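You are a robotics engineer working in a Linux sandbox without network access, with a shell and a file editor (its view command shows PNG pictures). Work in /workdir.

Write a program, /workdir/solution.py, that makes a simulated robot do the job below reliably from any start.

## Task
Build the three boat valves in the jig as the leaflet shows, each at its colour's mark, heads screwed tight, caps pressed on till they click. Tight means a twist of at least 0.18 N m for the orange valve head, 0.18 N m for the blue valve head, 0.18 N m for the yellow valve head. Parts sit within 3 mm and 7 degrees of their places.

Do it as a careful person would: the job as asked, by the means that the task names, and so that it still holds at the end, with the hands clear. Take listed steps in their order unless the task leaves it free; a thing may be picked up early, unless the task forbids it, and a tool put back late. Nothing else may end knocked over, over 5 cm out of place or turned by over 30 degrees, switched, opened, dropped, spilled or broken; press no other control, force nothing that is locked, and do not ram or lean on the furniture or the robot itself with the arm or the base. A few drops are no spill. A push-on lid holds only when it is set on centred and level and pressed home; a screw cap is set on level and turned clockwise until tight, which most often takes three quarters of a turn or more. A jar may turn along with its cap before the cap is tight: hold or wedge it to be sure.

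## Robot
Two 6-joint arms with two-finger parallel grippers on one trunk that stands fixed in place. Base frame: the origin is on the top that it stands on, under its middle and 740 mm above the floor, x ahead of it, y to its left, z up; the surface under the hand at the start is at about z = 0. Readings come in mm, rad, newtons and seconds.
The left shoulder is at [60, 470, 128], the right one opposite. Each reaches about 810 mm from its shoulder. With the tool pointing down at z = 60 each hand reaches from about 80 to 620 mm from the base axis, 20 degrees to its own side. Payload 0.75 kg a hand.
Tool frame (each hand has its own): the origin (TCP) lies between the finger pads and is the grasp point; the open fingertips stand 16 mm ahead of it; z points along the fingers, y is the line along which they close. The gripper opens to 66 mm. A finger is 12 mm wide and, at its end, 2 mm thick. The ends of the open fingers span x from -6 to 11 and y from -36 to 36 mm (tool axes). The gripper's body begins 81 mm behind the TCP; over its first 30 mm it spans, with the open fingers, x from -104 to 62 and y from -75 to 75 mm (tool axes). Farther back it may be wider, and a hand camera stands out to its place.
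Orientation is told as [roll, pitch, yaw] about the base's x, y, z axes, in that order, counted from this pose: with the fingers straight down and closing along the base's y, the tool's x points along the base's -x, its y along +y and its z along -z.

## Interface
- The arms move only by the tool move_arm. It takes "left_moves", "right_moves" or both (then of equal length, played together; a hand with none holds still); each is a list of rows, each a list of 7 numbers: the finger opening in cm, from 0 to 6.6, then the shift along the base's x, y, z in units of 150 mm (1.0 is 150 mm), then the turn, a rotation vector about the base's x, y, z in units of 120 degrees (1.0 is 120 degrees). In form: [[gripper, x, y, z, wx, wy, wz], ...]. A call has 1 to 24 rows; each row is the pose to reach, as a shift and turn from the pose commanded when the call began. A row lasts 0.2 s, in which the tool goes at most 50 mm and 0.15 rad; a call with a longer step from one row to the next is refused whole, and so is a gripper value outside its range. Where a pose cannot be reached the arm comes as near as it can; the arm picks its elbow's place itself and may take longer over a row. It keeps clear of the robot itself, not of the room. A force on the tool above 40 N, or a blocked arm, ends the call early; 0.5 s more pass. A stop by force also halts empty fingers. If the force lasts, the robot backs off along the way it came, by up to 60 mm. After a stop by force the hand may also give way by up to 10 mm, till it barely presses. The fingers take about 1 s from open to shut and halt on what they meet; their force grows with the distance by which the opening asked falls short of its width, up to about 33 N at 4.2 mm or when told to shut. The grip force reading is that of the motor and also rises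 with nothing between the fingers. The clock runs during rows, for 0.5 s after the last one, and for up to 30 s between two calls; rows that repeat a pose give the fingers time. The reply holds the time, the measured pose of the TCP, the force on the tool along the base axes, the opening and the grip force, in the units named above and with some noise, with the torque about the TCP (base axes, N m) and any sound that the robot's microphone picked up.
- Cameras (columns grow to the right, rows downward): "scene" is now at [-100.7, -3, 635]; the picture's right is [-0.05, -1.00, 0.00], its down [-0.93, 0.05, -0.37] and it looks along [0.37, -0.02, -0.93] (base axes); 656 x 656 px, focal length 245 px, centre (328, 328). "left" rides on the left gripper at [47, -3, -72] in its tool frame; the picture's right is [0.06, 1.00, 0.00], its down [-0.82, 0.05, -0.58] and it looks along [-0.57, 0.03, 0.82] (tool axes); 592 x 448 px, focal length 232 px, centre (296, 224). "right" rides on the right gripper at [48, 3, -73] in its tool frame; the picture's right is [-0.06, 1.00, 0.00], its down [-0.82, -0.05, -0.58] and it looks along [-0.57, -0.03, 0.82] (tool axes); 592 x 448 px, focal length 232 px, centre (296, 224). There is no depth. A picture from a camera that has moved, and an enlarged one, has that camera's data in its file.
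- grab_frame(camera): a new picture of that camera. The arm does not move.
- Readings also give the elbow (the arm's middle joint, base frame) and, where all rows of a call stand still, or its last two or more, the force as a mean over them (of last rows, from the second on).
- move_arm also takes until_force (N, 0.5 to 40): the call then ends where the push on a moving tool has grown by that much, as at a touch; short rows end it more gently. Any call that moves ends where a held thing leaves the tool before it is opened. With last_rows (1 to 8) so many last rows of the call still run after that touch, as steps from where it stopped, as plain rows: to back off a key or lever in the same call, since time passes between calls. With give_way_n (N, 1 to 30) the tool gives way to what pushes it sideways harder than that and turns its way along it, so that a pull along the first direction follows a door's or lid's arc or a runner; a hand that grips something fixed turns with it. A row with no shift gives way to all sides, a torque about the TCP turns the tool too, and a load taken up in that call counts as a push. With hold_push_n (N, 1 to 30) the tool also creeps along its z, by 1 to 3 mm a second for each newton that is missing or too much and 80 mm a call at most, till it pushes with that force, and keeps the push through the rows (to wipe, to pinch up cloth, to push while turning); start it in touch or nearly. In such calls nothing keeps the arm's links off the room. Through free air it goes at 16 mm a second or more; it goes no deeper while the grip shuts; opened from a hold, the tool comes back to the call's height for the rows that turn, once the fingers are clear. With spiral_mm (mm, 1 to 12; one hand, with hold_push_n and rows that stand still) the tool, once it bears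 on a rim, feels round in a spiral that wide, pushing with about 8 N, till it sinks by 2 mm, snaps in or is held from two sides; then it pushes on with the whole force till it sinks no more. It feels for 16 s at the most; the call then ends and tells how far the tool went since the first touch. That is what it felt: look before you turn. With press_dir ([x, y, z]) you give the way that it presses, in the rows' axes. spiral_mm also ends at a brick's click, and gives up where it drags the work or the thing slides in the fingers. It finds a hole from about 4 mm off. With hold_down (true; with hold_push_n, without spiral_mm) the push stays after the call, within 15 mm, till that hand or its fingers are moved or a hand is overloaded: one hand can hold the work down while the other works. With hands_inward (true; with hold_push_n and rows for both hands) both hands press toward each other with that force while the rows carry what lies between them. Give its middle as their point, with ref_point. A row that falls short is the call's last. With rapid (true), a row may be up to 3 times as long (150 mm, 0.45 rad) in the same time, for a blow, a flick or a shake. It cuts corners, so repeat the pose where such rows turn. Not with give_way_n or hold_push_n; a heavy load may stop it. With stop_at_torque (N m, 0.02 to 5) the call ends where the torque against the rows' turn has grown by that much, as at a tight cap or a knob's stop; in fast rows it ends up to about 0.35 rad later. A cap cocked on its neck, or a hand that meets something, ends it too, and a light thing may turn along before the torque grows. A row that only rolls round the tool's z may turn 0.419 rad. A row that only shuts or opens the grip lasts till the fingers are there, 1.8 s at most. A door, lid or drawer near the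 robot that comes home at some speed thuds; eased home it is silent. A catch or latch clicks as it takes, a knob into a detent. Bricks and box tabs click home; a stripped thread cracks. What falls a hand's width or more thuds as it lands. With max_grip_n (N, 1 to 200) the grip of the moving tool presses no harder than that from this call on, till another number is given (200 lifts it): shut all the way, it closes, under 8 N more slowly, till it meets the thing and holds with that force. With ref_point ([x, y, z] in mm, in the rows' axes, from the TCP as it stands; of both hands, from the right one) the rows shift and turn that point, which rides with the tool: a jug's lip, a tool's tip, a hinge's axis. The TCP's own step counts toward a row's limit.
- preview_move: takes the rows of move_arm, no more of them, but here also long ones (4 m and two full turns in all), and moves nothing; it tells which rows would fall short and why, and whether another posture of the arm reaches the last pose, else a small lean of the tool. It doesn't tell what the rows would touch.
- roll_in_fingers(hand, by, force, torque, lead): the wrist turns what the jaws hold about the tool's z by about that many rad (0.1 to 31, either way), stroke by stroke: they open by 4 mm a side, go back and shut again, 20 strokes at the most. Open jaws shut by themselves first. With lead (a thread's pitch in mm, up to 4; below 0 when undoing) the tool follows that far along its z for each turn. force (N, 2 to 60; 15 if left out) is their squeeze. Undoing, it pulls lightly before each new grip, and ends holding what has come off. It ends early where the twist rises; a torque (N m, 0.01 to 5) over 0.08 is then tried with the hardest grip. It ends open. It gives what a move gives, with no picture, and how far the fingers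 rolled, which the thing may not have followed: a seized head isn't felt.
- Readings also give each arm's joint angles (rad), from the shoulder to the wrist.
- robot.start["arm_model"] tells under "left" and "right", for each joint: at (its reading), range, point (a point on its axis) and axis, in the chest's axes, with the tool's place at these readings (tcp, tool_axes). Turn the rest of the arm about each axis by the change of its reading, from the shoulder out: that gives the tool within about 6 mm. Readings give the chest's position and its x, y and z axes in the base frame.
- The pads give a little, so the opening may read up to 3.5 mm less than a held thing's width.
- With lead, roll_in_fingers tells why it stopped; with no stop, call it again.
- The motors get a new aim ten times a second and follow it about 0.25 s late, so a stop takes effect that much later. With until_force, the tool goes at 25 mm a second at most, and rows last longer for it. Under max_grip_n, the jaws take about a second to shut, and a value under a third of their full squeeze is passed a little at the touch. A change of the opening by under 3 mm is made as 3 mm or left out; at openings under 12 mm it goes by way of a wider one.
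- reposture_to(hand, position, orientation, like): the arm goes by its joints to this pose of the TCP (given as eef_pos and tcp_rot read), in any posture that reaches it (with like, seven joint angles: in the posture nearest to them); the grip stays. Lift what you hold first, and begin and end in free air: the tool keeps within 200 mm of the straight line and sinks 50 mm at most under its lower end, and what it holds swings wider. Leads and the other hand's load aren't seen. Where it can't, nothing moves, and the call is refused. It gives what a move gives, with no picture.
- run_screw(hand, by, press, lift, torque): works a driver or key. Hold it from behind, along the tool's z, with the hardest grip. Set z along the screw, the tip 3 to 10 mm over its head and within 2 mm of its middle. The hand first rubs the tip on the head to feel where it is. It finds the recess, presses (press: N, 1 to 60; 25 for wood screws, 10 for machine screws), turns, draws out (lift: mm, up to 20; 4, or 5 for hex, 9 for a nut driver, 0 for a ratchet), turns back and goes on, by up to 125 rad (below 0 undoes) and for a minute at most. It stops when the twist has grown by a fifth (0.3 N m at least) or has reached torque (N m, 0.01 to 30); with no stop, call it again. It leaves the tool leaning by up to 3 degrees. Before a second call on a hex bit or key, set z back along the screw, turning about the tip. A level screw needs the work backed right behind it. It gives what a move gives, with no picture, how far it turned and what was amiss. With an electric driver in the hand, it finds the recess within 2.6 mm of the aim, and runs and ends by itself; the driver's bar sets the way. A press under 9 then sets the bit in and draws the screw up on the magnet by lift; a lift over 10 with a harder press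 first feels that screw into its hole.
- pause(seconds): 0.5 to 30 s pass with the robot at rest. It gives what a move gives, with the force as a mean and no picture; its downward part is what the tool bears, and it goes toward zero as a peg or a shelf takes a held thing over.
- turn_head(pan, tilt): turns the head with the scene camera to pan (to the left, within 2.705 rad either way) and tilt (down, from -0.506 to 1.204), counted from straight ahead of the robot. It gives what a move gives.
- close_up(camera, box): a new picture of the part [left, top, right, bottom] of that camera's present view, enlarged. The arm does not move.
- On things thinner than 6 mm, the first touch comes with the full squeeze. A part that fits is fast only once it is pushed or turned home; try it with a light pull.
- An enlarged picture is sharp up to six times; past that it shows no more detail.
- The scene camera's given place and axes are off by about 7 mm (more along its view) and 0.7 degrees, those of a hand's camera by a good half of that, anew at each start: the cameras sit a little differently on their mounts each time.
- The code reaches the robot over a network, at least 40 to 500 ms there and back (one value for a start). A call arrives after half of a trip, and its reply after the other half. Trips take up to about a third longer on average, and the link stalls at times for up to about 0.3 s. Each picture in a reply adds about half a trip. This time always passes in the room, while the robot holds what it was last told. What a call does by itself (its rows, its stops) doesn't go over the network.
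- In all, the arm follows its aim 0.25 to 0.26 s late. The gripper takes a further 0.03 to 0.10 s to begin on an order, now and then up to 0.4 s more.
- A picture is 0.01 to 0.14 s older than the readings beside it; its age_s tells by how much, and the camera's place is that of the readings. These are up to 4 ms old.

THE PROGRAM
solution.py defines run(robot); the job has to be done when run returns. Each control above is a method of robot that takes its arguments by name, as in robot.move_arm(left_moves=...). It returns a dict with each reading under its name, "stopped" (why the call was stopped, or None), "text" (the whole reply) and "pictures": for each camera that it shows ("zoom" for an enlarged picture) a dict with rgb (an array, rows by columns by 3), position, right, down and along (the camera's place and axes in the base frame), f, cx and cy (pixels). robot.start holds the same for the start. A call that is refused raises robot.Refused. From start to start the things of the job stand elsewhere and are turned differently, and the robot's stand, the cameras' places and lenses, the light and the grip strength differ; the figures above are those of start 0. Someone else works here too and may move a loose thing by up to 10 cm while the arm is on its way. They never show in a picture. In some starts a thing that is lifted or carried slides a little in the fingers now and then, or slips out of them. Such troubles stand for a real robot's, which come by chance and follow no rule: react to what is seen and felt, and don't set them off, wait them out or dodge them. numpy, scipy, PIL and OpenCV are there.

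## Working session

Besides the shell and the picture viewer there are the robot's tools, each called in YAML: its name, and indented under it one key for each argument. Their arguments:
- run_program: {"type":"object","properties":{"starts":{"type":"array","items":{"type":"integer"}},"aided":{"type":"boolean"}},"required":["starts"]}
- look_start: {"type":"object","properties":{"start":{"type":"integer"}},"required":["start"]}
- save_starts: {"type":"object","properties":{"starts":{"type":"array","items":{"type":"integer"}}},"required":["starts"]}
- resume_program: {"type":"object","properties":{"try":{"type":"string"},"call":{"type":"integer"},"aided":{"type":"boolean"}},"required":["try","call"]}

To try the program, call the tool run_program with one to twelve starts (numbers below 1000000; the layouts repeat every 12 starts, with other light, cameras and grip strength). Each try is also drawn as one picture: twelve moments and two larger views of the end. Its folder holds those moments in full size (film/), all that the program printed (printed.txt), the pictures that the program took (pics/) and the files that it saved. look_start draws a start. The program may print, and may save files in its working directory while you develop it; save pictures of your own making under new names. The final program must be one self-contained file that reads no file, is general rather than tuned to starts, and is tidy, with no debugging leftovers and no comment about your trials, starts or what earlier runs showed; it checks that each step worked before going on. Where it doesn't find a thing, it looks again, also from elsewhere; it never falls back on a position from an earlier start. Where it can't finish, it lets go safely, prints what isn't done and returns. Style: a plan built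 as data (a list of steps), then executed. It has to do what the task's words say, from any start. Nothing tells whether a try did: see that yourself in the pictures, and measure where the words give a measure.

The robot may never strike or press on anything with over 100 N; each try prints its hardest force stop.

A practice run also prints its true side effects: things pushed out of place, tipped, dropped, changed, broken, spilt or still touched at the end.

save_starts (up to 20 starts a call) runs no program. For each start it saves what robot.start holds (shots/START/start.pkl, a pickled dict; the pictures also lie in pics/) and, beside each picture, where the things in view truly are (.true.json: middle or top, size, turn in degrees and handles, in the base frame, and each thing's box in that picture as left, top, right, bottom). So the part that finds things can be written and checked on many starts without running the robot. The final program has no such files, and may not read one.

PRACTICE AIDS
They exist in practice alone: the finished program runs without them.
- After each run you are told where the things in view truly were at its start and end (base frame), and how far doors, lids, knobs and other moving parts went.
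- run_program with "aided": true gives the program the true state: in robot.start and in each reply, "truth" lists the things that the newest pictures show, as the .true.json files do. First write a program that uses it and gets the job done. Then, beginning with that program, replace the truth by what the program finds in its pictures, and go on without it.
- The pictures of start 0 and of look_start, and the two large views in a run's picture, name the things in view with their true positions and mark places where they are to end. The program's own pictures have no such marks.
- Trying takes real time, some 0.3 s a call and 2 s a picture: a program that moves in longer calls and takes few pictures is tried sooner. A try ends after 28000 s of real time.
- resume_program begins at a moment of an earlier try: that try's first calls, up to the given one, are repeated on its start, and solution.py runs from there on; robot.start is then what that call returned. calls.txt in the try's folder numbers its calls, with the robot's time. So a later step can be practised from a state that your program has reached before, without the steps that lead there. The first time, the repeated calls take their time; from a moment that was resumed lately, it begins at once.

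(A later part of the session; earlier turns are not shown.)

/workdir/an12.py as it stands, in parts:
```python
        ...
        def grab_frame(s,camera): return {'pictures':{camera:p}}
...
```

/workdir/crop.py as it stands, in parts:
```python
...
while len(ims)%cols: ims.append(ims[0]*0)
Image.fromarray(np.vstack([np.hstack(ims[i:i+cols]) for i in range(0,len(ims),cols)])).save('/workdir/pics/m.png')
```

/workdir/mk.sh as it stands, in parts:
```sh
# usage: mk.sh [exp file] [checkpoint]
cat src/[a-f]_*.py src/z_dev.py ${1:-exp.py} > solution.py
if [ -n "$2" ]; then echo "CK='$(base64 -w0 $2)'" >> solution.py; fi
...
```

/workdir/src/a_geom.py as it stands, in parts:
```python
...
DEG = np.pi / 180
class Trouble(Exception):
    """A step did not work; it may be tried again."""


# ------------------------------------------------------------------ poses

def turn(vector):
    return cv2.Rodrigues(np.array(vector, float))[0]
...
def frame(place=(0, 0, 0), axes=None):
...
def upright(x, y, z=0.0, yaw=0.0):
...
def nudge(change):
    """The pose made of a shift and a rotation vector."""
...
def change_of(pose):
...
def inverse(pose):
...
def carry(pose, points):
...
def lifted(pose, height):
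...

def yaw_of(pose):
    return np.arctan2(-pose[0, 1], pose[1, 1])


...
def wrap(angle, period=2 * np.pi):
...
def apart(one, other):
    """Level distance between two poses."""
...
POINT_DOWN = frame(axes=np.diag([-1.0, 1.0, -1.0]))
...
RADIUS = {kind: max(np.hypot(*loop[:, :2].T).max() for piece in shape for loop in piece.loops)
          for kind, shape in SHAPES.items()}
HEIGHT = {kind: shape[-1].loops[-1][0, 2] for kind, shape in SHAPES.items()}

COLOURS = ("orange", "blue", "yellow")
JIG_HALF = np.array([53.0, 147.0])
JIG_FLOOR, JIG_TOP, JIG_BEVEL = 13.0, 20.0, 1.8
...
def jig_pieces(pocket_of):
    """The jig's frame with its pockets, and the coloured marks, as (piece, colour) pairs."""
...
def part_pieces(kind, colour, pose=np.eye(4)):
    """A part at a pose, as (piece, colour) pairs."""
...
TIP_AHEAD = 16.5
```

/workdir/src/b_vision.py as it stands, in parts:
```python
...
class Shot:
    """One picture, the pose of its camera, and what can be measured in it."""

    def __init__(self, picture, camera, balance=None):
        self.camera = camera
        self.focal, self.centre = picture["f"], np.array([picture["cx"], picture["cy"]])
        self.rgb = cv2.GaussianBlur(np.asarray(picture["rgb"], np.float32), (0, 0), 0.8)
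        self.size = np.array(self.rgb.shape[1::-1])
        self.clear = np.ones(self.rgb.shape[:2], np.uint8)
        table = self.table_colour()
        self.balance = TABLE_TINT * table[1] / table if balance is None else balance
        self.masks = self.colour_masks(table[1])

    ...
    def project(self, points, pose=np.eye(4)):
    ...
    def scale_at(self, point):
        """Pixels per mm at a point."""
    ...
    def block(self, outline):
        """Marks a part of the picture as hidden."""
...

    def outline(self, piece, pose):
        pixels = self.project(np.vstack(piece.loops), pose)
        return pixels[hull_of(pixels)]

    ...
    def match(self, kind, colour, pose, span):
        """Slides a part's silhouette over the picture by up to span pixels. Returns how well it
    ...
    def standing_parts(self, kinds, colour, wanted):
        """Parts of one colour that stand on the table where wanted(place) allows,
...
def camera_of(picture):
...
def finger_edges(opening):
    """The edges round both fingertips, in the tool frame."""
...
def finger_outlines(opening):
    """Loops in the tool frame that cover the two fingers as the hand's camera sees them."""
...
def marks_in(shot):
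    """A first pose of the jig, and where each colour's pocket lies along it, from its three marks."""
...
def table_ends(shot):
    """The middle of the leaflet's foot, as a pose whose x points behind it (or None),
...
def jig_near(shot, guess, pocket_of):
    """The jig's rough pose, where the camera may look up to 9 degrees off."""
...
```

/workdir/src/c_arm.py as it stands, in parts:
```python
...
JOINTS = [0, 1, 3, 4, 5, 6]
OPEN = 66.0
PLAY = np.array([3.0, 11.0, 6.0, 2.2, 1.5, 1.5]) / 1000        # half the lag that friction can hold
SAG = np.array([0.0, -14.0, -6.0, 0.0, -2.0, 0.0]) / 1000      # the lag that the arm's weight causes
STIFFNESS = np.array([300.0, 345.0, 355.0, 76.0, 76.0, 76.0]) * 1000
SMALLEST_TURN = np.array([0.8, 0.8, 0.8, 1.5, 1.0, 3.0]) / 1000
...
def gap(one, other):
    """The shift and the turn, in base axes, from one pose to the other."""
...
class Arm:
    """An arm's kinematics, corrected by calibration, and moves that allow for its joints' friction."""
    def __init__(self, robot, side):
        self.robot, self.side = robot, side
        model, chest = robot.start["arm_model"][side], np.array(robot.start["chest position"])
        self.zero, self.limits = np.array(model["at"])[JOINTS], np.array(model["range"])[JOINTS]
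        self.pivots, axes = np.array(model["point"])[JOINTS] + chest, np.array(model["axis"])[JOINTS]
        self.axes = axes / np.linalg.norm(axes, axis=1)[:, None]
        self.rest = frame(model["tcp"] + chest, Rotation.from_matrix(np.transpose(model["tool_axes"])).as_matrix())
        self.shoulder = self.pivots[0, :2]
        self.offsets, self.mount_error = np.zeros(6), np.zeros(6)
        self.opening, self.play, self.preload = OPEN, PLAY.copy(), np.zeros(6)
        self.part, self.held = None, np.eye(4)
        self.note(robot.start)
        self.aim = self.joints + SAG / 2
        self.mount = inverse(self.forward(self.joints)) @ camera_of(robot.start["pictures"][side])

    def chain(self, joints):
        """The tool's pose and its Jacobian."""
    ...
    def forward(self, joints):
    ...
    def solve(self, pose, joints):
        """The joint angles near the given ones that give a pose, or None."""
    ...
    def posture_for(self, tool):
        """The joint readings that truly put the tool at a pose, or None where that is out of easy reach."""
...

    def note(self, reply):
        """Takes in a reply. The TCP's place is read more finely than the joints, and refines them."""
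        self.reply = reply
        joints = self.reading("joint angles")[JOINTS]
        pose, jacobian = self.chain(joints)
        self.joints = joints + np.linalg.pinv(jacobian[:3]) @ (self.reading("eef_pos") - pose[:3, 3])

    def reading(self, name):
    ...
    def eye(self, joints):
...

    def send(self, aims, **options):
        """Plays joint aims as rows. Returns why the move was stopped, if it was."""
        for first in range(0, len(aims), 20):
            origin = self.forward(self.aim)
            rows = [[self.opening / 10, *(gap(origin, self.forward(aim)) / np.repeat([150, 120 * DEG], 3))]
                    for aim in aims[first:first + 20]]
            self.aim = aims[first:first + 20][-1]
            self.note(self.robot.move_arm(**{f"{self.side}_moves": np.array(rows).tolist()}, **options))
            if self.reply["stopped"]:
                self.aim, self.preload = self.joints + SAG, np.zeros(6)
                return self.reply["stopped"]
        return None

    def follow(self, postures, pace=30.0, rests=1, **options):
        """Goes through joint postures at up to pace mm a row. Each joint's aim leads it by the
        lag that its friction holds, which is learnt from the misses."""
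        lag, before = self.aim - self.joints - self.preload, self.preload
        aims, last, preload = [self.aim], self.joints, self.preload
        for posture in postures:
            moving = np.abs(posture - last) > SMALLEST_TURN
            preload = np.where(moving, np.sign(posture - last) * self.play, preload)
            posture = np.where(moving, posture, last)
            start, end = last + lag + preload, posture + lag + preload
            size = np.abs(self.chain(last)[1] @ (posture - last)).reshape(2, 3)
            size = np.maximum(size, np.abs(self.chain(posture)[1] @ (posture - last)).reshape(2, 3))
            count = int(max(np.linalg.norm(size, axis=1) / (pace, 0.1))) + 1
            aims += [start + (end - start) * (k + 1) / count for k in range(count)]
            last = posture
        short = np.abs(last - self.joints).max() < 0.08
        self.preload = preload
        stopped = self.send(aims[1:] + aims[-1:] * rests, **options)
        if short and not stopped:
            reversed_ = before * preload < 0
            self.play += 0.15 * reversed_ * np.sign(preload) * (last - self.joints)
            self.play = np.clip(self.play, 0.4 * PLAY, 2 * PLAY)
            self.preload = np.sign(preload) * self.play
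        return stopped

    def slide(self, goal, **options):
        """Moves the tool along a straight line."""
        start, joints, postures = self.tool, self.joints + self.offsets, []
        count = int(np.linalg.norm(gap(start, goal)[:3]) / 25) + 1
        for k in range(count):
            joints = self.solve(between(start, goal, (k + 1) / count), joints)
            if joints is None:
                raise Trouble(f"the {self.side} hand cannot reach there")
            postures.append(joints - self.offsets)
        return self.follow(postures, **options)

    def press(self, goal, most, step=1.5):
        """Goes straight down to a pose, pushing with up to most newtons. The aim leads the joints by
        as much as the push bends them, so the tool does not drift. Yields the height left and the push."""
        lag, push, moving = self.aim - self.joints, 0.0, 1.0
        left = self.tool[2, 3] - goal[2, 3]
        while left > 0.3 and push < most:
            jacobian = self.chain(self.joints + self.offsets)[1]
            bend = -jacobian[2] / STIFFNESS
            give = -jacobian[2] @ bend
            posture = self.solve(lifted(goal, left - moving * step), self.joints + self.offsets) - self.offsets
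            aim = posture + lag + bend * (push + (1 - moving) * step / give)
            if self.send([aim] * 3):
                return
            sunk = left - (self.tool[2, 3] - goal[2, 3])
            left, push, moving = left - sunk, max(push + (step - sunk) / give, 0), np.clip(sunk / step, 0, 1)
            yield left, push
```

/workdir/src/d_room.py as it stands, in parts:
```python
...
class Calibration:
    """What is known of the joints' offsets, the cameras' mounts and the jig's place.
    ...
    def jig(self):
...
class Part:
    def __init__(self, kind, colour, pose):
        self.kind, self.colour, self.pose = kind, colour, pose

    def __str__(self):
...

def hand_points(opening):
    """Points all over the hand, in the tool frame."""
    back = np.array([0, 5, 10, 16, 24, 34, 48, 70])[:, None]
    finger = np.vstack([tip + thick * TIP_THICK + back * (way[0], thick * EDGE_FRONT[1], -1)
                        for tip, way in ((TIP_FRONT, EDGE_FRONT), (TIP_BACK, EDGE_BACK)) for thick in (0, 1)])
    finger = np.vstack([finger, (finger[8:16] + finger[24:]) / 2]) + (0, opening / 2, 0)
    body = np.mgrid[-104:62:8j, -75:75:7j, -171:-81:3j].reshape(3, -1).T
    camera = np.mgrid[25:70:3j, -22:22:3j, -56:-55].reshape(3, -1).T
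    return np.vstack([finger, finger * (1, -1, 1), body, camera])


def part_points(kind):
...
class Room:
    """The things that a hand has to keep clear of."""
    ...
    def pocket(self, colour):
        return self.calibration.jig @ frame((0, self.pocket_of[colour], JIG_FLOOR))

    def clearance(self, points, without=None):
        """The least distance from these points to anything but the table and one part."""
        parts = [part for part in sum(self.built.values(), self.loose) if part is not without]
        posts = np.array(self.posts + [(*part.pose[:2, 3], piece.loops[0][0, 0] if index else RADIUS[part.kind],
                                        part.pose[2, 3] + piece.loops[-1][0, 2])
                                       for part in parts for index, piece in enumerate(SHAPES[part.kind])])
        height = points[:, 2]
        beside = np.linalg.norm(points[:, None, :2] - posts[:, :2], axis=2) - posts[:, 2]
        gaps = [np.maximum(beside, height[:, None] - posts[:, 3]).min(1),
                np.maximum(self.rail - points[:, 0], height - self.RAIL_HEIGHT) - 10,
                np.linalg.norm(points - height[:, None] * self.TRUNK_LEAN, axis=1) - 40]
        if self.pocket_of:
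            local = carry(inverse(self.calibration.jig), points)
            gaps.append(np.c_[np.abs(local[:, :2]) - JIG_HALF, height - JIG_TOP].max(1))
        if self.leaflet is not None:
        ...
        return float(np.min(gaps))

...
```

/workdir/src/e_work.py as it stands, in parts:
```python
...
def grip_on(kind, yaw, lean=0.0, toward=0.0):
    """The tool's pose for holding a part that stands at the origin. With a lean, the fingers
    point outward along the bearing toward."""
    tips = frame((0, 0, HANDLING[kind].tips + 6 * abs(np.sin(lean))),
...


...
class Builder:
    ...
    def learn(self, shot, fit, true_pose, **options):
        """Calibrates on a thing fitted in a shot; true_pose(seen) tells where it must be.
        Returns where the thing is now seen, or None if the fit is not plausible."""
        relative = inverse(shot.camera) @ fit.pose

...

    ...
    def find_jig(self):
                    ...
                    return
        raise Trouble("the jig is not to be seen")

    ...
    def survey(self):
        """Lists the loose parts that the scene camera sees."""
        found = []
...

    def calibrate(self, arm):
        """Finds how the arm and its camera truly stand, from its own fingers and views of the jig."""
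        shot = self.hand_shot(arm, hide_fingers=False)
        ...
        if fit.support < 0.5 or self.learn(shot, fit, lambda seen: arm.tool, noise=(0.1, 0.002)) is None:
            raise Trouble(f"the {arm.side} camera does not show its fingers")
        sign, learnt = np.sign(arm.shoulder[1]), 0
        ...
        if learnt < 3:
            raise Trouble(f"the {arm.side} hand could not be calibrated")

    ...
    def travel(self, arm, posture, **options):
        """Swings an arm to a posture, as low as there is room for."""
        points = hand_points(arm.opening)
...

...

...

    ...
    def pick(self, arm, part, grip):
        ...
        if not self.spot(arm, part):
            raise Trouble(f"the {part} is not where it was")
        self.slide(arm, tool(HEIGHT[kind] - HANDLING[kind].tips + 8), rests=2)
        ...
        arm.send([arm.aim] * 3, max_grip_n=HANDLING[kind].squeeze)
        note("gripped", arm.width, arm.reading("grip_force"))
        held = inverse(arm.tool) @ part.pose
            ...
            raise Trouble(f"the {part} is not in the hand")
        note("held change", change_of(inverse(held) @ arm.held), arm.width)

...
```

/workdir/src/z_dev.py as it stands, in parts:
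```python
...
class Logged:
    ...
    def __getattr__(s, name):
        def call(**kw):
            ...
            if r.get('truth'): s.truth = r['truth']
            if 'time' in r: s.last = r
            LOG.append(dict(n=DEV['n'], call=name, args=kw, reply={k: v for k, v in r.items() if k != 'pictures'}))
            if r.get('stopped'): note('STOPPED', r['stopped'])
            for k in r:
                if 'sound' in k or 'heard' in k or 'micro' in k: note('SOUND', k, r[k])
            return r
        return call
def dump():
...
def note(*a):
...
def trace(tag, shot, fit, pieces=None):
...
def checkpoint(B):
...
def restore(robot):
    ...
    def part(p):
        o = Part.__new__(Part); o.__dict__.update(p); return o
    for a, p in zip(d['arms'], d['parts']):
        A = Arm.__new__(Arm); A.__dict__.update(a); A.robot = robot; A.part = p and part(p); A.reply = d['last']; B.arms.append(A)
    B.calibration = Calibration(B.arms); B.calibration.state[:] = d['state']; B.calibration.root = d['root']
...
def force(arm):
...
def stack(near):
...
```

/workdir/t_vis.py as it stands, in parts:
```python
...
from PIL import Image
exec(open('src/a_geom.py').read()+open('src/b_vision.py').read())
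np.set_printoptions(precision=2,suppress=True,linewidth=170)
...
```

```bash
cd /workdir && python3 - <<'E'
s=open('src/c_arm.py').read()
s=s.replace("self.note(","self.take(").replace("def note(self, reply)","def take(self, reply)")
s=s.replace("STIFFNESS = np.array([300.0, 345.0, 355.0, 76.0, 76.0, 76.0]) * 1000","STIFFNESS = np.array([300.0, 345.0, 355.0, 76.0, 76.0, 9.5]) * 1000")
s=s[:s.index("\n    def press(")]
s=s.replace("self.part, self.held = None, np.eye(4)\n","self.part, self.held, self.clicks = None, np.eye(4), 0\n        self.clockwise = -np.sign(self.axes[5, 2])\n")
s=s.replace("        self.reply = reply\n","        self.reply = reply\n        self.clicks += \"click\" in reply[\"text\"]\n")
a=s.index("    def send(self"); b=s.index("    def follow(self")
s=s[:a]+'''    def send(self, aims, **options):
        """Plays joint aims as rows. Raises Stopped if the robot ends the move early."""
        for first in range(0, len(aims), 20):
            batch, origin = aims[first:first + 20], self.forward(self.aim)
            rows = [[self.opening / 10, *(gap(origin, self.forward(aim)) / ROW_UNITS)] for aim in batch]
            self.take(self.robot.move_arm(**{f"{self.side}_moves": np.array(rows).tolist()}, **options))
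            self.aim = batch[-1]
            if self.reply["stopped"]:
                self.aim, self.preload = self.joints + SAG, np.zeros(6)
                raise Stopped(f"the {self.side} hand was stopped: {self.reply['stopped']}")

    def grip(self, opening, squeeze=200):
        self.opening = opening
        self.send([self.aim] * 3, max_grip_n=squeeze)

'''+s[b:]
s=s.replace('''        stopped = self.send(aims[1:] + aims[-1:] * rests, **options)
        if short and not stopped:''','''        self.send(aims[1:] + aims[-1:] * rests)
        if short:''').replace("        return stopped\n","").replace("pace=30.0, rests=1, **options","pace=30.0, rests=1").replace("        return self.follow(postures, **options)","        self.follow(postures, **options)")
s=s.replace("OPEN = 66.0\n","OPEN = 66.0\nROW_UNITS = np.repeat([150, 120 * DEG], 3)\n")
s+='''
    def rise(self, height):
        self.slide(lifted(self.tool, height), rests=2)

    def settle(self, goal, within):
        """Comes down on a pose, and again from above till friction lets the tool land close enough."""
        for attempt in range(8):
            if attempt or self.tool[2, 3] > goal[2, 3] + 8:
                self.slide(lifted(goal, 5 + 2 * (attempt % 2)), pace=15)
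            self.slide(goal, pace=12)
            note("settle", gap(goal, self.tool))
            if apart(self.tool, goal) < within and abs(self.tool[2, 3] - goal[2, 3]) < 1.6:
                return

    def press(self, goal, most, step=1.5):
        """Goes straight down to a pose, pushing with up to most newtons, and eases off. The aim leads
        the joints by as much as the push bends them, so the tool does not drift. Returns the height left."""
        lag, push, moving, stalls = self.aim - self.joints, 0.0, 1.0, 0
        left = self.tool[2, 3] - goal[2, 3]
        while left > 0.3 and push < most and (left > 2 or stalls < 3):
            down = -self.chain(self.joints + self.offsets)[1][2]
            bend = down / STIFFNESS
            give = down @ bend
            posture = self.solve(lifted(goal, left - moving * step), self.joints + self.offsets) - self.offsets
            self.send([posture + lag + bend * (push + (1 - moving) * step / give)] * 3)
            sunk = left - (self.tool[2, 3] - goal[2, 3])
            left, push, moving = left - sunk, max(push + (step - sunk) / give, 0), np.clip(sunk / step, 0, 1)
            stalls = stalls + 1 if moving < 0.25 else 0
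            note("press %.1f %.1f" % (left, push), gap(goal, self.tool)[:2], force(self))
        if push > 2:
            self.send([self.joints + lag] * 2)
        return left

    def roll(self, angle, sink=0.0, pace=0.4, **options):
        """Turns the wrist clockwise by an angle, while the tool sinks."""
        change = np.linalg.solve(self.chain(self.joints)[1], [0, 0, -sink, 0, 0, 0])
        change[5] += self.clockwise * angle
        count = int(abs(angle) / pace) + 1
        self.send([self.aim + change * min(k + 1, count) / count for k in range(count + 1)], **options)
'''
open('src/c_arm.py','w').write(s)
s=open('src/a_geom.py').read()
s=s.replace('''may be tried again."""
''','''may be tried again."""


class Stopped(Trouble):
    """The robot ended a move early."""
''')
open('src/a_geom.py','w').write(s)
E
cat > src/e_look.py <<'E'


# ------------------------------------------------------------------ looking

KINDS_OF = {**{colour: ("base", "head", "cap") for colour in COLOURS}, "white": ("poppet",), "black": ("seal",)}


def spin_doubt(part, doubt):
    """Only a base shows how it is turned."""
    return doubt if part.kind == "base" else 1e-3


class Observer:
    """Takes pictures, and keeps the calibration and the room up to date from them."""

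    def __init__(self, robot):
        self.robot = robot
        self.arms = [Arm(robot, side) for side in ("left", "right")]
        self.calibration = Calibration(self.arms)
        self.room = Room(self.arms, self.calibration)
        self.balance, self.overview = {}, None

    def shot(self, name, picture, camera_now):
        shot = Shot(picture, camera_now, self.balance.get(name))
        self.balance[name] = shot.balance
        return shot

    def scene_shot(self, box=None):
        reply = self.robot.close_up(camera="scene", box=box) if box else self.robot.grab_frame(camera="scene")
        picture = reply["pictures"]["zoom" if box else "scene"]
        return self.shot("scene", picture, lambda: camera_of(picture) @ nudge(self.calibration.scene_error))

    def table_shot(self, xs, ys):
        """An enlarged picture of a part of the table."""
        pixels, size = self.overview.project([(x, y, 0) for x in xs for y in ys]), self.overview.size
        half = min(np.ptp(pixels, axis=0).max() / 2, size.min() / 2)
        middle = np.clip((pixels.min(0) + pixels.max(0)) / 2, half, size - half)
        return self.scene_shot([int(value) for value in (*(middle - half), *(middle + half))])

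    def hand_shot(self, arm, hide_fingers=True):
        picture = self.robot.grab_frame(camera=arm.side)["pictures"][arm.side]
        joints = arm.solve(camera_of(picture) @ inverse(arm.mount), arm.joints)
        arm.joints = joints = arm.joints if joints is None else joints
        shot = self.shot(arm.side, picture, lambda: arm.eye(joints))
        for loop in finger_outlines(arm.width) if hide_fingers else ():
            shot.block(shot.project(loop, arm.tool))
        return shot

    def learn(self, shot, fit, true_pose, **options):
        """Calibrates on a thing fitted in a shot; true_pose(seen) tells where it must be.
        Returns where the thing is now seen, or None if the fit is not plausible."""
        relative = inverse(shot.camera) @ fit.pose

        def miss():
            seen = shot.camera_now() @ relative
            return change_of(inverse(seen) @ true_pose(seen))
        plausible = self.calibration.learn(miss, fit, **options)
        shot.camera = shot.camera_now()
        return shot.camera @ relative if plausible else None

    def learn_jig(self, shot, guess):
        """Calibrates on the jig in a shot. Returns whether it was seen."""
        fit = shot.fit(jig_pieces(self.room.pocket_of), guess, [30, 30, 30, 0.1, 0.1, 0.1], (14, 12, 8, 5, 3, 2, 2))
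        trace("jig", shot, fit)
        return fit.support > 0.5 and fit.count > 60 and self.learn(shot, fit, lambda _: self.calibration.jig) is not None

    def learn_fingers(self, arm):
        """Calibrates a hand's camera on its own fingers. Returns whether they were seen."""
        shot = self.hand_shot(arm, hide_fingers=False)
        fit = shot.fit(finger_edges(arm.width), arm.tool, [6, 6, 6, 0.006, 0.006, 0.006], (24, 16, 8, 4, 2))
        trace("fingers", shot, fit)
        return fit.support > 0.5 and self.learn(shot, fit, lambda _: arm.tool, noise=(0.1, 0.002)) is not None

    def find_jig(self):
        for tilt in (1.05, 1.2, 0.9):
            self.robot.turn_head(pan=0.0, tilt=tilt)
            self.overview = self.scene_shot()
            shot = self.table_shot((20, 700), (-330, 330))
            marks = marks_in(shot)
            if marks:
                pose, self.room.pocket_of = marks
                self.calibration.jig_place[:] = (*pose[:2, 3], 0, yaw_of(pose))
                if self.learn_jig(shot, pose):
                    self.overview.camera = self.overview.camera_now()
                    self.room.leaflet, self.room.rail = table_ends(self.overview)
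                    return
        raise Trouble("the jig is not to be seen")

    @staticmethod
    def parts_in(shot, wanted):
        """The parts that stand on the table where wanted(place) allows."""
        return [Part(kind, colour, pose, score) for colour, kinds in KINDS_OF.items()
                for score, kind, pose in shot.standing_parts(kinds, colour, wanted)]

    def survey(self):
        """Lists the loose parts that the scene camera sees."""
        self.room.loose = []
        self.room.add([part for ys in ((170, 640), (-240, 240), (-640, -170))
                       for part in self.parts_in(self.table_shot((-100, 650), ys), self.room.on_free_table)])
        note("survey", [(str(p), np.round(p.pose[:2, 3]).tolist(), round(p.score, 2)) for p in self.room.loose])

    def measure_standing(self, shot, part):
        """Measures a part on the table in a hand's shot. Returns whether it is there."""
        score, pose = shot.match(part.kind, part.colour, part.pose, int(18 * shot.scale_at(part.pose[:3, 3])))
        fit = shot.fit(part.pieces, pose, [4, 4, 3, 0.03, 0.03, spin_doubt(part, 0.3)], (8, 5, 3, 2))
        trace("%.2f %s" % (score, part), shot, fit, part.pieces)
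        if score < 0.5 or fit.support < 0.5:
            return False
        seen = self.learn(shot, fit, on_table, rows=slice(2, 5), noise=(1.0, 0.01))
        if seen is None:
            return False
        fit = shot.fit(part.pieces, on_table(seen), [4, 4, 0.2, 0.003, 0.003, spin_doubt(part, 0.3)], (3, 2))
        part.pose = on_table(fit.pose)
        return True

    @staticmethod
    def measure_held(shot, arm):
        """Measures how a part sits in the fingers, and hides it in the shot."""
        part = arm.part
        fit = shot.fit(part.pieces, arm.tool @ arm.held, [2, 2, 1, 0.008, 0.008, spin_doubt(part, 0.06)], (10, 6, 4, 2, 2))
        trace("held " + str(part), shot, fit, part.pieces)
        if fit.support < 0.45:
            raise Trouble(f"the {part} does not sit in the fingers as it should")
        note("held change", gap(arm.held, inverse(arm.tool) @ fit.pose), arm.width)
        arm.held, part.pose = inverse(arm.tool) @ fit.pose, fit.pose
        shot.hide([part])

    def measure_valve(self, shot, colour):
        """Where a valve's foot is as this shot has it: that of its base, or else its pocket's floor."""
        built, clear = self.room.built[colour], shot.clear.copy()
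        shot.hide(self.room.parts)
        fit = shot.fit(jig_pieces(self.room.pocket_of), self.calibration.jig, [4, 4, 2, 0.005, 0.005, 0.01], (10, 8, 5, 3, 2))
        trace("jig", shot, fit)
        shot.clear = clear
        if fit.support < 0.5 or fit.count < 40:
            raise Trouble("the jig is not to be seen")
        foot = fit.pose @ inverse(self.calibration.jig) @ self.room.pocket(colour)
        note("jig off", gap(self.room.pocket(colour), foot))
        if not built:
            return foot
        fit = shot.fit(valve_pieces(built), foot, [1.5, 1.5, 0.1, 0.002, 0.002, 0.04], (6, 4, 3, 2))
        trace(colour + " base", shot, fit, valve_pieces(built))
        note("base off", gap(foot, fit.pose))
        if fit.support < 0.45:
            raise Trouble(f"the {colour} valve does not look as it should")
        return fit.pose
E
cat > src/f_work.py <<'E'


# ------------------------------------------------------------------ fetching parts

# How a part is held: its width there, the fingertips' height on it, the squeeze, and how far
# beside its axis the fingers meet. A seal is taken by its wall, so that it stays round.
Hold = namedtuple("Hold", "width tips squeeze aside")
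HOLDS = {
    "base": Hold(34.8, 21.5, 25, 0.0),
    "poppet": Hold(12.0, 15.0, 15, 0.0),
    "seal": Hold(5.0, 4.0, 12, 21.0),
    "head": Hold(48.6, 4.5, 25, 0.0),
    "cap": Hold(35.0, 4.5, 12, 0.0),
}
PAD_MIDDLE = 2.8
HOVER = 60.0
TURNS = np.arange(-11, 13) * 15 * DEG


def tips_at(height, yaw, forward=PAD_MIDDLE):
    """The tool's pose with the fingertips this high over the origin."""
    return upright(0, 0, height, yaw) @ POINT_DOWN @ frame((-forward, 0, -TIP_AHEAD))


def grip_on(kind, yaw, lean=0.0, toward=0.0):
    """The tool's pose for holding a part that stands at the origin. With a lean, the fingers
    point outward along the bearing toward."""
    hold = HOLDS[kind]
    tips = frame((0, 0, hold.tips + 6 * abs(np.sin(lean))), turn(lean * np.array([np.sin(toward), -np.cos(toward), 0])))
    return tips @ tips_at(0, yaw) @ frame((0, -hold.aside, 0))


def opening_for(kind):
    return min(HOLDS[kind].width + 18, OPEN)


def awkwardness(posture):
    return abs(posture[5]) + 10 * max(0.9 - posture[2], 0)


def cheapest(options):
    """The second item of the (cost, item) pair that costs least, or None."""
    return min(options, key=lambda option: option[0], default=(0, None))[1]


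class Handler(Observer):
    """Moves the arms about the room, and picks parts up and puts them down."""

    def travel(self, arm, posture, **options):
        """Swings an arm to a posture, as low as there is room for."""
        points = hand_points(arm.opening)
        if arm.part:
            points = np.vstack([hand_points(arm.width), carry(arm.held, part_points(arm.part.kind))])

        def raised(joints, height):
            tool = lifted(arm.forward(joints + arm.offsets), height)
            for pull in (0, 0.06, 0.12, 0.2, 0.3):
                found = arm.posture_for(frame((*(pull * (arm.shoulder - tool[:2, 3])), 0)) @ tool)
                if found is not None:
                    return np.r_[found[:5], joints[5] + wrap(found[5] - joints[5])]
            return joints

        def room_on(path):
            samples = np.vstack([np.linspace(a, b, int(np.abs(b - a).max() / 0.06) + 2)[1:]
                                 for a, b in zip([arm.joints] + path, path)])
            clouds = (carry(arm.forward(joints + arm.offsets), points) for joints in samples)
            return min(min(self.room.clearance(cloud), cloud[:, 2].min() - 10) for cloud in clouds)
        if posture is None:
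            raise Trouble(f"the {arm.side} hand cannot reach there")
        best = None
        for height in (0, 30, 60, 110, 170):
            path = [raised(arm.joints, height), raised(posture, height), posture] if height else [posture]
            room = room_on(path)
            if best is None or room > best[0] + 2:
                best = room, path
            if room > 14:
                break
        note("travel", arm.side, "%.0f" % best[0], len(best[1]))
        arm.follow(best[1], pace=30 if arm.part else 40, **options)

    def park(self, arm):
        posture = arm.posture_for(upright(*(arm.shoulder + (270, 0)), 230) @ POINT_DOWN)
        if np.abs(posture - arm.joints).max() > 0.1:
            self.travel(arm, posture)

    def make_way_for(self, arm):
        for other in self.arms:
            if other is not arm:
                self.park(other)

    def calibrate(self, arm):
        """Finds how the arm and its camera truly stand, from its own fingers and views of the jig."""
        if not self.learn_fingers(arm):
            raise Trouble(f"the {arm.side} camera does not show its fingers")
        sign, learnt = np.sign(arm.shoulder[1]), 0
        for x, y, z, yaw, lean in ((-30, 90, 190, -0.6, 0), (-20, 110, 100, 0.1, 0), (40, 170, 100, -2.0, 0),
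                                   (0, 260, 130, -1.5, 0.5), (70, 140, 130, -2.9, 0.0), (-50, 150, 90, -0.9, 0)):
            view = self.calibration.jig @ upright(x, sign * y, z, sign * yaw) @ nudge([0, 0, 0, 0, -lean, 0]) @ POINT_DOWN
            for pull in np.arange(0, 0.5, 0.04):
                goal = frame((*(pull * (arm.shoulder - view[:2, 3])), 0)) @ view
                posture = arm.posture_for(goal)
                if posture is not None and self.room.clearance(carry(goal, hand_points(OPEN))) > 25:
                    self.travel(arm, posture, rests=3)
                    shot = self.hand_shot(arm)
                    learnt += self.learn_jig(shot, jig_near(shot, self.calibration.jig, self.room.pocket_of))
                    break
        self.park(arm)
        if learnt < 3:
            raise Trouble(f"the {arm.side} hand could not be calibrated")

    def choose_grip(self, arm, part, leans=(0.0,)):
        """The roomiest grip on a standing part that the arm reaches, or None."""
        place, options = frame(part.pose[:3, 3]), []
        toward = np.arctan2(*(place[:2, 3] - arm.shoulder)[::-1])
        points = hand_points(opening_for(part.kind))
        for lean in leans:
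            for yaw in toward + (np.array([0, np.pi]) if lean > 0.2 else TURNS):
                grip = grip_on(part.kind, yaw, lean, toward)
                posture = arm.posture_for(lifted(place @ grip, HOVER))
                room = 0 if posture is None else self.room.clearance(carry(place @ grip, points), part)
                if room > 2:
                    options.append((max(12 - room, 0) + 30 * lean + awkwardness(posture), grip))
        return cheapest(options)

    def pick(self, arm, part, grip):
        hold = HOLDS[part.kind]

        def tool(height):
            return lifted(frame(part.pose[:3, 3]) @ grip, height)

        def look():
            if not self.measure_standing(self.hand_shot(arm), part):
                raise Trouble(f"the {part} is not where it was")
        self.make_way_for(arm)
        arm.opening = opening_for(part.kind)
        self.travel(arm, arm.posture_for(tool(HOVER)), rests=2)
        look()
        arm.slide(tool(HEIGHT[part.kind] - hold.tips + 8), rests=2)
        look()
        arm.settle(tool(0), 1.5)
        arm.grip(0.0, hold.squeeze)
        note("gripped", arm.width, arm.reading("grip_force"))
        if abs(arm.width - hold.width) > 3.5:
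            raise Trouble(f"the fingers missed the {part}")
        arm.part, arm.held = part, inverse(arm.tool) @ part.pose
        arm.held[1, 3] -= carry(arm.held, (0, 0, hold.tips))[1] - hold.aside
        self.room.loose.remove(part)
        arm.rise(40)
        self.measure_held(self.hand_shot(arm), arm)

    def hover_held(self, arm, target, yaws, height):
        """Carries the held part to some height over a target, at the best of these turns."""
        points, options = hand_points(opening_for(arm.part.kind)), []
        for yaw in yaws:
            tool = target @ upright(0, 0, 0, yaw) @ inverse(arm.held)
            posture = arm.posture_for(lifted(tool, height + 12))
            room = 0 if posture is None else self.room.clearance(carry(lifted(tool, 12), points))
            if room > 2:
                options.append((max(12 - room, 0) + awkwardness(posture), tool))
        tool = cheapest(options)
        if tool is None:
            raise Trouble(f"there is no room to set the {arm.part} down")
        self.travel(arm, arm.posture_for(lifted(tool, height + 12)))
        arm.slide(lifted(tool, height), rests=2)

    @staticmethod
    def let_go(arm, pose):
        """Leaves the held part at a pose."""
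        part, arm.part = arm.part, None
        part.pose = pose
        arm.grip(HOLDS[part.kind].width + 8)
        arm.rise(35)

    def free_spot(self, arms, kind):
        """The best place on the table for a part, within easy reach of these arms."""
        options = []
        for place in np.mgrid[60:480:15.0, -400:401:15.0].reshape(2, -1).T:
            reach = max(np.linalg.norm(place - arm.shoulder) for arm in arms)
            if reach < 565:
                room = self.room.clearance(np.array([[*place, 1.0]])) - RADIUS[kind]
                if room > 12:
                    options.append((max(reach - 450, 0) + 4 * max(40 - room, 0) + abs(place[1]) / 10, upright(*place)))
        return cheapest(options)

    def put_down(self, arm, takers):
        """Stands the held part on the table where the takers reach it too."""
        part = arm.part
        spot = self.free_spot([arm, *takers], part.kind)
        if spot is None:
            raise Trouble(f"there is no room to set the {part} down")
        self.hover_held(arm, spot, TURNS, 35)
        self.measure_held(self.hand_shot(arm), arm)
        spot = spot @ upright(0, 0, 0, yaw_of(part.pose))
        arm.settle(lifted(spot, 5) @ inverse(arm.held), 3)
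        arm.press(lifted(spot, -4) @ inverse(arm.held), 4)
        self.let_go(arm, on_table(arm.tool @ arm.held))
        self.room.loose.append(part)

    def fitters(self, colour):
        """The arms that can work on a valve, the nearer first."""
        place = self.room.pocket(colour)[:2, 3]
        arms = sorted(self.arms, key=lambda arm: np.linalg.norm(arm.shoulder - place))
        return arms[:1] + [arm for arm in arms[1:] if np.linalg.norm(arm.shoulder - place) < 545]

    def fetch(self, kind, colour):
        """Picks up a part for a valve, handing it on by way of the table if need be. Returns the arm."""
        fitters = self.fitters(colour)
        parts = [part for part in self.room.loose if part.kind == kind and part.colour in (colour, "white", "black")]
        if not parts:
            raise Trouble(f"no {kind} for the {colour} valve is to be seen")
        parts.sort(key=lambda part: np.linalg.norm(part.pose[:2, 3] - fitters[0].shoulder) - 300 * part.score)
        for arms, leans in ((fitters, [0.0]), (self.arms, [0.0]), (self.arms, np.arange(5, 36, 5) * DEG)):
            for part, arm in ((part, arm) for part in parts for arm in arms):
                grip = self.choose_grip(arm, part, leans)
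                if grip is not None:
                    self.pick(arm, part, grip)
                    if arms is fitters:
                        return arm
                    self.put_down(arm, [] if arm in fitters else fitters[:1])
                    return self.fetch(kind, colour)
        raise Trouble(f"the {parts[0]} cannot be reached")


# ------------------------------------------------------------------ building

# Heights of a part's underside over the pocket's floor: where it first meets the valve,
# and where it is let go. Then how exactly it has to be lined up, and the push that sets it on.
Setting = namedtuple("Setting", "entry rest within push")
SETTINGS = {
    "base": Setting(7.0, 0.0, 1.0, 6),
    "poppet": Setting(34.0, 20.0, 0.9, 4),
    "seal": Setting(34.0, 31.0, 0.9, 5),
    "head": Setting(34.0, 31.5, 0.5, 5),
    "cap": Setting(54.0, 46.0, 0.8, 6),
}
THREAD_PITCH = 3.0
TWIST = 0.3
WRIST_RANGE = 2.6


class Builder(Handler):
    """The steps of the leaflet."""

    def set_on(self, arm, colour):
        """Sets the held part on its valve, or a base into its pocket."""
        part, setting = arm.part, SETTINGS[arm.part.kind]
        yaws = [0, np.pi] if part.kind == "base" else TURNS
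        self.hover_held(arm, lifted(self.room.pocket(colour), setting.entry), yaws, 18)
        for height in (6, 3.5) if part.kind == "head" else (3.5,):
            shot = self.hand_shot(arm)
            self.measure_held(shot, arm)
            foot = self.measure_valve(shot, colour)
            spin = yaw_of(inverse(foot) @ part.pose)
            foot = foot @ upright(0, 0, 0, spin - wrap(spin, np.pi) if part.kind == "base" else spin)
            arm.settle(lifted(foot, setting.entry + height) @ inverse(arm.held), setting.within)
        left = arm.press(lifted(foot, setting.rest - 1) @ inverse(arm.held), setting.push, 1.0 if part.kind == "head" else 1.5)
        note("set", part, left)
        self.let_go(arm, lifted(self.room.pocket(colour), SEAT[part.kind]))
        self.room.built[colour].append(part)

    def hover_empty(self, arm, colour, tool, opening):
        """Brings the empty hand over a valve and looks at it. Returns the shot and the valve's foot."""
        self.make_way_for(arm)
        arm.opening = opening
        goal = frame(self.room.pocket(colour)[:3, 3]) @ tool
        self.travel(arm, arm.posture_for(lifted(goal, 34)))
        arm.slide(lifted(goal, 20), rests=2)
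        shot = self.hand_shot(arm)
        foot = self.measure_valve(shot, colour)
        return shot, foot @ upright(0, 0, 0, -yaw_of(foot))

    def push_home(self, arm, colour, opening):
        """Presses the valve's top part down to its seat with both fingertips."""
        part = self.room.built[colour][-1]
        across = np.arctan2(*(self.room.pocket(colour)[:2, 3] - arm.shoulder)[::-1]) - arm.clockwise * np.pi / 2
        top = SETTINGS[part.kind].rest + HEIGHT[part.kind]
        shot, foot = self.hover_empty(arm, colour, tips_at(top, across), opening)
        arm.settle(foot @ tips_at(top + 5, across), 0.8)
        arm.clicks = 0
        left = arm.press(foot @ tips_at(SEAT[part.kind] + HEIGHT[part.kind] - 1, across), 32)
        note("pushed", part, left, arm.clicks)
        arm.rise(30)
        shot = self.hand_shot(arm)
        self.measure_valve(shot, colour)
        return left

    def seat_seal(self, arm, colour):
        self.push_home(arm, colour, 39.5)

    def press_cap(self, arm, colour):
        self.push_home(arm, colour, 14.0)

    def screw_head(self, arm, colour):
        """Turns the head clockwise, stroke by stroke, till it is tight."""
        height, hold = SETTINGS["head"].rest + HOLDS["head"].tips, HOLDS["head"]
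        yaw = yaw_of(arm.tool)
        shot, foot = self.hover_empty(arm, colour, tips_at(height, yaw, 0), opening_for("head"))
        turned, idle = 0.0, []
        for _ in range(8):
            arm.roll(-WRIST_RANGE - arm.clockwise * arm.joints[5])
            sunk = min(turned * THREAD_PITCH / (2 * np.pi), SETTINGS["head"].rest - SEAT["head"])
            arm.settle(foot @ tips_at(height - sunk, yaw_of(arm.tool), 0), 1.0)
            arm.grip(0.0, 12)
            start = arm.joints[5]
            try:
                arm.roll(2 * WRIST_RANGE - 0.4, sink=4, pace=0.3, stop_at_torque=0.12)
                idle.append(arm.reading("torque")[2])
                tight = False
            except Stopped:
                tight = self.tighten(arm, np.median(idle) if idle else 0.05)
            turned += abs(arm.joints[5] - start)
            note("stroke", turned, arm.tool[:3, 3], arm.reading("torque"), force(arm))
            arm.grip(opening_for("head"))
            arm.rise(30 if tight else 8)
            if tight:
                self.measure_valve(self.hand_shot(arm), colour)
                return
        raise Trouble(f"the {colour} head does not get tight")

    @staticmethod
    def tighten(arm, idle):
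        """Winds the wrist up against the head with the hardest grip. Returns whether the twist was reached."""
        arm.grip(0.0)
        for _ in range(14):
            arm.roll(0.02)
            note("tighten", arm.aim[5] - arm.joints[5], arm.reading("torque"), idle)
            if arm.reading("torque")[2] - idle > TWIST:
                arm.roll(-abs(arm.aim[5] - arm.joints[5]))
                return True
        return False


Step = namedtuple("Step", "kind colour finish")
PLAN = [Step(kind, colour, finish)
        for kind, finish in (("base", None), ("poppet", None), ("seal", Builder.seat_seal),
                             ("head", Builder.screw_head), ("cap", Builder.press_cap))
        for colour in COLOURS]
E
git rm -q --cached src/e_work.py 2>/dev/null; mkdir -p old; mv src/e_work.py old/
python3 - <<'E'
import os; os.chdir('/workdir')
s=open('src/d_room.py').read()
s=s.replace('''    def __init__(self, kind, colour, pose):
        self.kind, self.colour, self.pose = kind, colour, pose
''','''    def __init__(self, kind, colour, pose, score):
        self.kind, self.colour, self.pose, self.score = kind, colour, pose, score
''')
s=s.replace('''def hand_points(''','''def valve_pieces(parts):
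    """The pieces of a valve that is built so far. The loose poppet only hides what is behind it."""
    pieces = [(piece, None if part.kind == "poppet" else colour) for part in parts
              for piece, colour in part_pieces(part.kind, part.colour, frame((0, 0, SEAT[part.kind])))]
    return sorted(pieces, key=lambda pair: pair[0].loops[-1][0, 2] + 20 * (pair[1] is None and pair[0].loops[-1][0, 2] < 30))


def hand_points(''')
s=s.replace('''        return self.calibration.jig @ frame((0, self.pocket_of[colour], JIG_FLOOR))
''','''        """The pose of a base that sits in this colour's pocket."""
        return self.calibration.jig @ upright(0, self.pocket_of[colour], JIG_FLOOR, np.pi / 2)

    @property
    def parts(self):
        return sum(self.built.values(), self.loose)

    def add(self, parts):
        """Takes in parts that were seen, the surest first, unless their spot is taken."""
        for part in sorted(parts, key=lambda part: -part.score):
            if all(apart(part.pose, other.pose) > 25 for other in self.loose):
                self.loose.append(part)
''')
s=s.replace("[part for part in sum(self.built.values(), self.loose) if part is not without]","[part for part in self.parts if part is not without]")
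s=s.replace('''    pieces = [(piece, None if part.kind == "poppet" else colour) for part in parts
              for piece, colour in part_pieces(part.kind, part.colour, frame((0, 0, SEAT[part.kind])))]
    return sorted(pieces, key=lambda pair: pair[0].loops[-1][0, 2] + 20 * (pair[1] is None and pair[0].loops[-1][0, 2] < 30))
''','''    pieces = [(piece, None if part.kind == "poppet" else colour) for part in parts
              for piece, colour in part_pieces(part.kind, part.colour, frame((0, 0, SEAT[part.kind])))]
    return sorted(pieces, key=lambda pair: pair[0].loops[-1][0, 2])
''')
open('src/d_room.py','w').write(s)
s=open('src/a_geom.py').read()
s=s.replace('''def yaw_of(pose):''','''def on_table(pose):
    return upright(*pose[:2, 3], 0, yaw_of(pose))


def yaw_of(pose):''')
s=s.replace('''
COLOURS = (''','''SEAT = {"base": 0.0, "poppet": 20.0, "seal": 18.0, "head": 26.0, "cap": 42.0}       # over the pocket's floor

COLOURS = (''')
open('src/a_geom.py','w').write(s)
s=open('src/b_vision.py').read()
s=s.replace('''picture, camera, balance=None):
        self.camera = camera
''','''picture, camera_now, balance=None):
        self.camera_now, self.camera = camera_now, camera_now()
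''')
s=s.replace('''    def outline(self, piece, pose):''','''    def hide(self, parts):
        for part in parts:
            if carry(inverse(self.camera), part.pose[:3, 3])[2] > 50:
                for piece, _ in part.pieces:
                    self.block(self.outline(piece, part.pose))

    def outline(self, piece, pose):''')
open('src/b_vision.py','w').write(s)
s=open('src/z_dev.py').read()
s=s.replace("o = Part.__new__(Part); o.__dict__.update(p); return o","o = Part.__new__(Part); o.score = 1; o.__dict__.update(p); return o")
s=s.replace("A = Arm.__new__(Arm); A.__dict__.update(a);","A = Arm.__new__(Arm); A.__dict__.update(a); A.clicks = 0; A.clockwise = -np.sign(A.axes[5, 2]);")
s=s.replace("""            for k in r:
                if 'sound' in k or 'heard' in k or 'micro' in k: note('SOUND', k, r[k])
""","""            if 'time' in r:
                rest = r['text'].split('head pan, tilt:')[-1].split('\\n')[1:]
                if rest: note('TEXT', rest)
""")
open('src/z_dev.py','w').write(s)
E
cat > exp.py <<'E'
def run(robot):
    robot = Logged(robot); B = restore(robot); L, R = B.arms
    try:
        for p in B.room.built['blue']: p.pose = lifted(B.room.pocket('blue'), SEAT[p.kind])
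        for step in PLAN[9:]:
            if step.colour != 'blue': continue
            note('=====', step.kind, step.colour)
            arm = B.fetch(step.kind, step.colour); checkpoint(B)
            B.set_on(arm, step.colour); checkpoint(B)
            if step.finish: step.finish(B, arm, step.colour)
            note(stack(B.room.pocket(step.colour)[:3, 3])); checkpoint(B)
    except Exception: traceback.print_exc(file=__import__('sys').stdout)
    dump()
E
sh mk.sh exp.py runs/013_start1/ck_168.pkl
```

```text
(no output)
```

resume_program:
  try: "013_start1"
  call: 168
  aided: true

```text
start 1: the program ran to its end; ended at 398 s after 130 calls; force stops 0; side effects: none; picture: runs/018_start1/film.png
truly, at the start (base frame, mm): orange valve base middle [181.0, 94.0, 17.0], turned 12.0 degrees; white poppet middle [413.0, 131.0, 13.0], turned -43.0 degrees; black seal middle [360.0, 285.0, 4.0], turned 55.0 degrees; blue valve base middle [532.0, 446.0, 17.0], turned 129.0 degrees; white poppet middle [431.0, 204.0, 13.0], turned -2.0 degrees; black seal middle [375.0, 47.0, 4.0], turned -4.0 degrees; yellow valve base middle [227.0, 264.0, 17.0], turned 141.0 degrees; white poppet middle [343.0, 401.0, 13.0], turned -50.0 degrees; black seal middle [265.0, 361.0, 4.0], turned -143.0 degrees; orange valve head middle [381.0, -145.0, 14.0], turned -168.0 degrees; orange dust cap middle [251.0, -276.0, 8.0], turned 128.0 degrees; blue valve head middle [112.0, -260.0, 14.0], turned 113.0 degrees; blue dust cap middle [320.0, -331.0, 8.0], turned 118.0 degrees; yellow valve head middle [168.0, -182.0, 14.0], turned -100.0 degrees; yellow dust cap middle [159.0, -347.0, 8.0], turned -61.0 degrees; leaflet middle [630.0, -6.0, 133.0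], turned -91.0 degrees
truly, at the end (base frame, mm): orange valve base middle [181.0, 94.0, 17.0], turned 12.0 degrees; white poppet middle [413.0, 131.0, 13.0], turned -43.0 degrees; black seal middle [360.0, 285.0, 4.0], turned 55.0 degrees; blue valve base middle [271.0, 0.0, 30.0], turned 90.0 degrees; white poppet middle [431.0, 204.0, 13.0], turned -2.0 degrees; black seal middle [375.0, 47.0, 4.0], turned -4.0 degrees; yellow valve base middle [227.0, 264.0, 17.0], turned 141.0 degrees; white poppet middle [272.0, 0.0, 46.0], turned -113.0 degrees; black seal middle [271.0, 0.0, 35.0], turned -173.0 degrees; orange valve head middle [381.0, -145.0, 14.0], turned -168.0 degrees; orange dust cap middle [251.0, -276.0, 8.0], turned 128.0 degrees; blue valve head middle [271.0, 0.0, 53.0], turned 91.0 degrees; blue dust cap middle [271.0, 0.0, 63.0], turned 164.0 degrees; yellow valve head middle [168.0, -182.0, 14.0], turned -100.0 degrees; yellow dust cap middle [159.0, -347.0, 8.0], turned -61.0 degrees; leaflet middle [630.0, -6.0, 133.0], turned -91.0 degrees
 0 err [-0.08  2.65  0.65]
[261] base off [ 0.6  -0.03 -0.    0.05 -0.   -0.56]
[263] settle [ 0.49  0.45  0.59 -0.01  0.02 -0.16]
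[264] press 11.3 0.0 [ 0.6  -0.04] [0.5  1.34 1.64]
[265] press 8.9 0.0 [ 0.01 -0.53] [0.48 1.54 1.71]
[266] press 7.2 0.0 [0.53 0.07] [0.28 1.03 2.03]
[267] press 5.9 0.2 [-0.47  0.27] [0.43 2.16 2.92]
[268] press 4.3 0.1 [-0.46  0.27] [0.58 1.17 1.93]
[269] press 2.7 0.0 [-0.55  0.27] [0.64 1.44 1.71]
[270] press 1.8 0.6 [-0.55 -0.02] [0.15 1.18 1.88]
[271] press -0.2 0.1 [-0.54  0.18] [0.57 0.93 1.99]
[271] set blue cap -0.17451661028218268
[273] checkpoint
[273] travel right 26 1
[276] #56 jig sup 0.94 n 350 [269.     2.98   0.83] yaw 1.2 tilt 0.0 
[276] jig off [ 1.07  0.42  0.15 -0.01 -0.04 -0.01]
[276] #57 blue base sup 0.87 n 143 [269.8    2.64  13.84] yaw 90.7 tilt 0.0 TRUE [271.0, -1.0, 30.0] yaw 90.0 tilt 0 err [-1.2   3.63  0.84]
[276] base off [ 0.8  -0.35  0.02  0.05  0.05 -0.47]
[278] settle [ 0.47 -0.45  0.07 -0.05 -0.11 -0.28]
[279] press 8.5 0.0 [-0.13  0.33] [0.21 0.22 1.72]
[280] press 7.3 0.3 [-0.12  0.14] [0.78 1.47 1.79]
[281] press 4.4 0.0 [-0.42 -0.26] [0.47 1.45 1.52]
[282] press 3.8 1.0 [-0.21  0.13] [0.18 0.82 1.81]
[283] press 2.4 1.1 [-0.31  0.03] [0.52 1.76 4.97]
[284] press 2.3 2.4 [-0.2   0.43] [0.71 2.44 8.58]
[285] press 2.3 3.9 [-0.3   0.53] [ 0.04 -0.42  8.57]
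[286] press 2.2 5.3 [-0.4   0.43] [0.98 1.92 9.8 ]
[287] press 2.3 6.8 [-0.6   0.23] [ 0.05 -0.33 10.71]
[288] press 2.3 8.2 [-0.79  0.04] [-0.36 -1.15 10.28]
[289] press 2.2 9.6 [-0.69  0.25] [ 0.41  0.75 12.55]
[290] press 2.2 11.1 [-0.68  0.35] [-0.36 -1.75 13.06]
[291] press 2.2 12.6 [-0.79  0.25] [-0.73 -1.6  13.48]
[292] TEXT ['heard: snap']
[292] press 1.2 13.0 [-0.6   0.25] [-1.01 -2.81 14.93]
[293] press 1.2 14.5 [-0.6   0.25] [-0.56 -1.74 16.  ]
[294] press 1.2 16.0 [-0.59  0.35] [ 1.05  1.98 19.04]
[295] press 1.2 17.4 [-0.6   0.44] [-0.3  -0.27 19.27]
[296] pushed blue cap 1.1517969105703258 0
[298] #58 jig sup 0.94 n 338 [269.02   2.69   0.85] yaw 1.2 tilt 0.0 
[298] jig off [ 1.09  0.13  0.18 -0.02 -0.03 -0.01]
[298] #59 blue base sup 0.89 n 144 [269.63   2.67  13.84] yaw 90.9 tilt 0.1 TRUE [271.0, 0.0, 30.0] yaw 90.0 tilt 0 err [-1.39  2.67  0.84]
[298] base off [ 0.61 -0.03 -0.01  0.01 -0.04 -0.31]
[298] [('base', [271.0, 0.0, 30.0], 90.0, 0), ('poppet', [272.0, 0.0, 46.0], -113.0, 0), ('seal', [271.0, 0.0, 35.0], -173.0, 0), ('head', [271.0, 0.0, 53.0], 91.0, 0), ('cap', [271.0, 0.0, 63.0], 164.0, 0)]
[298] checkpoint
```

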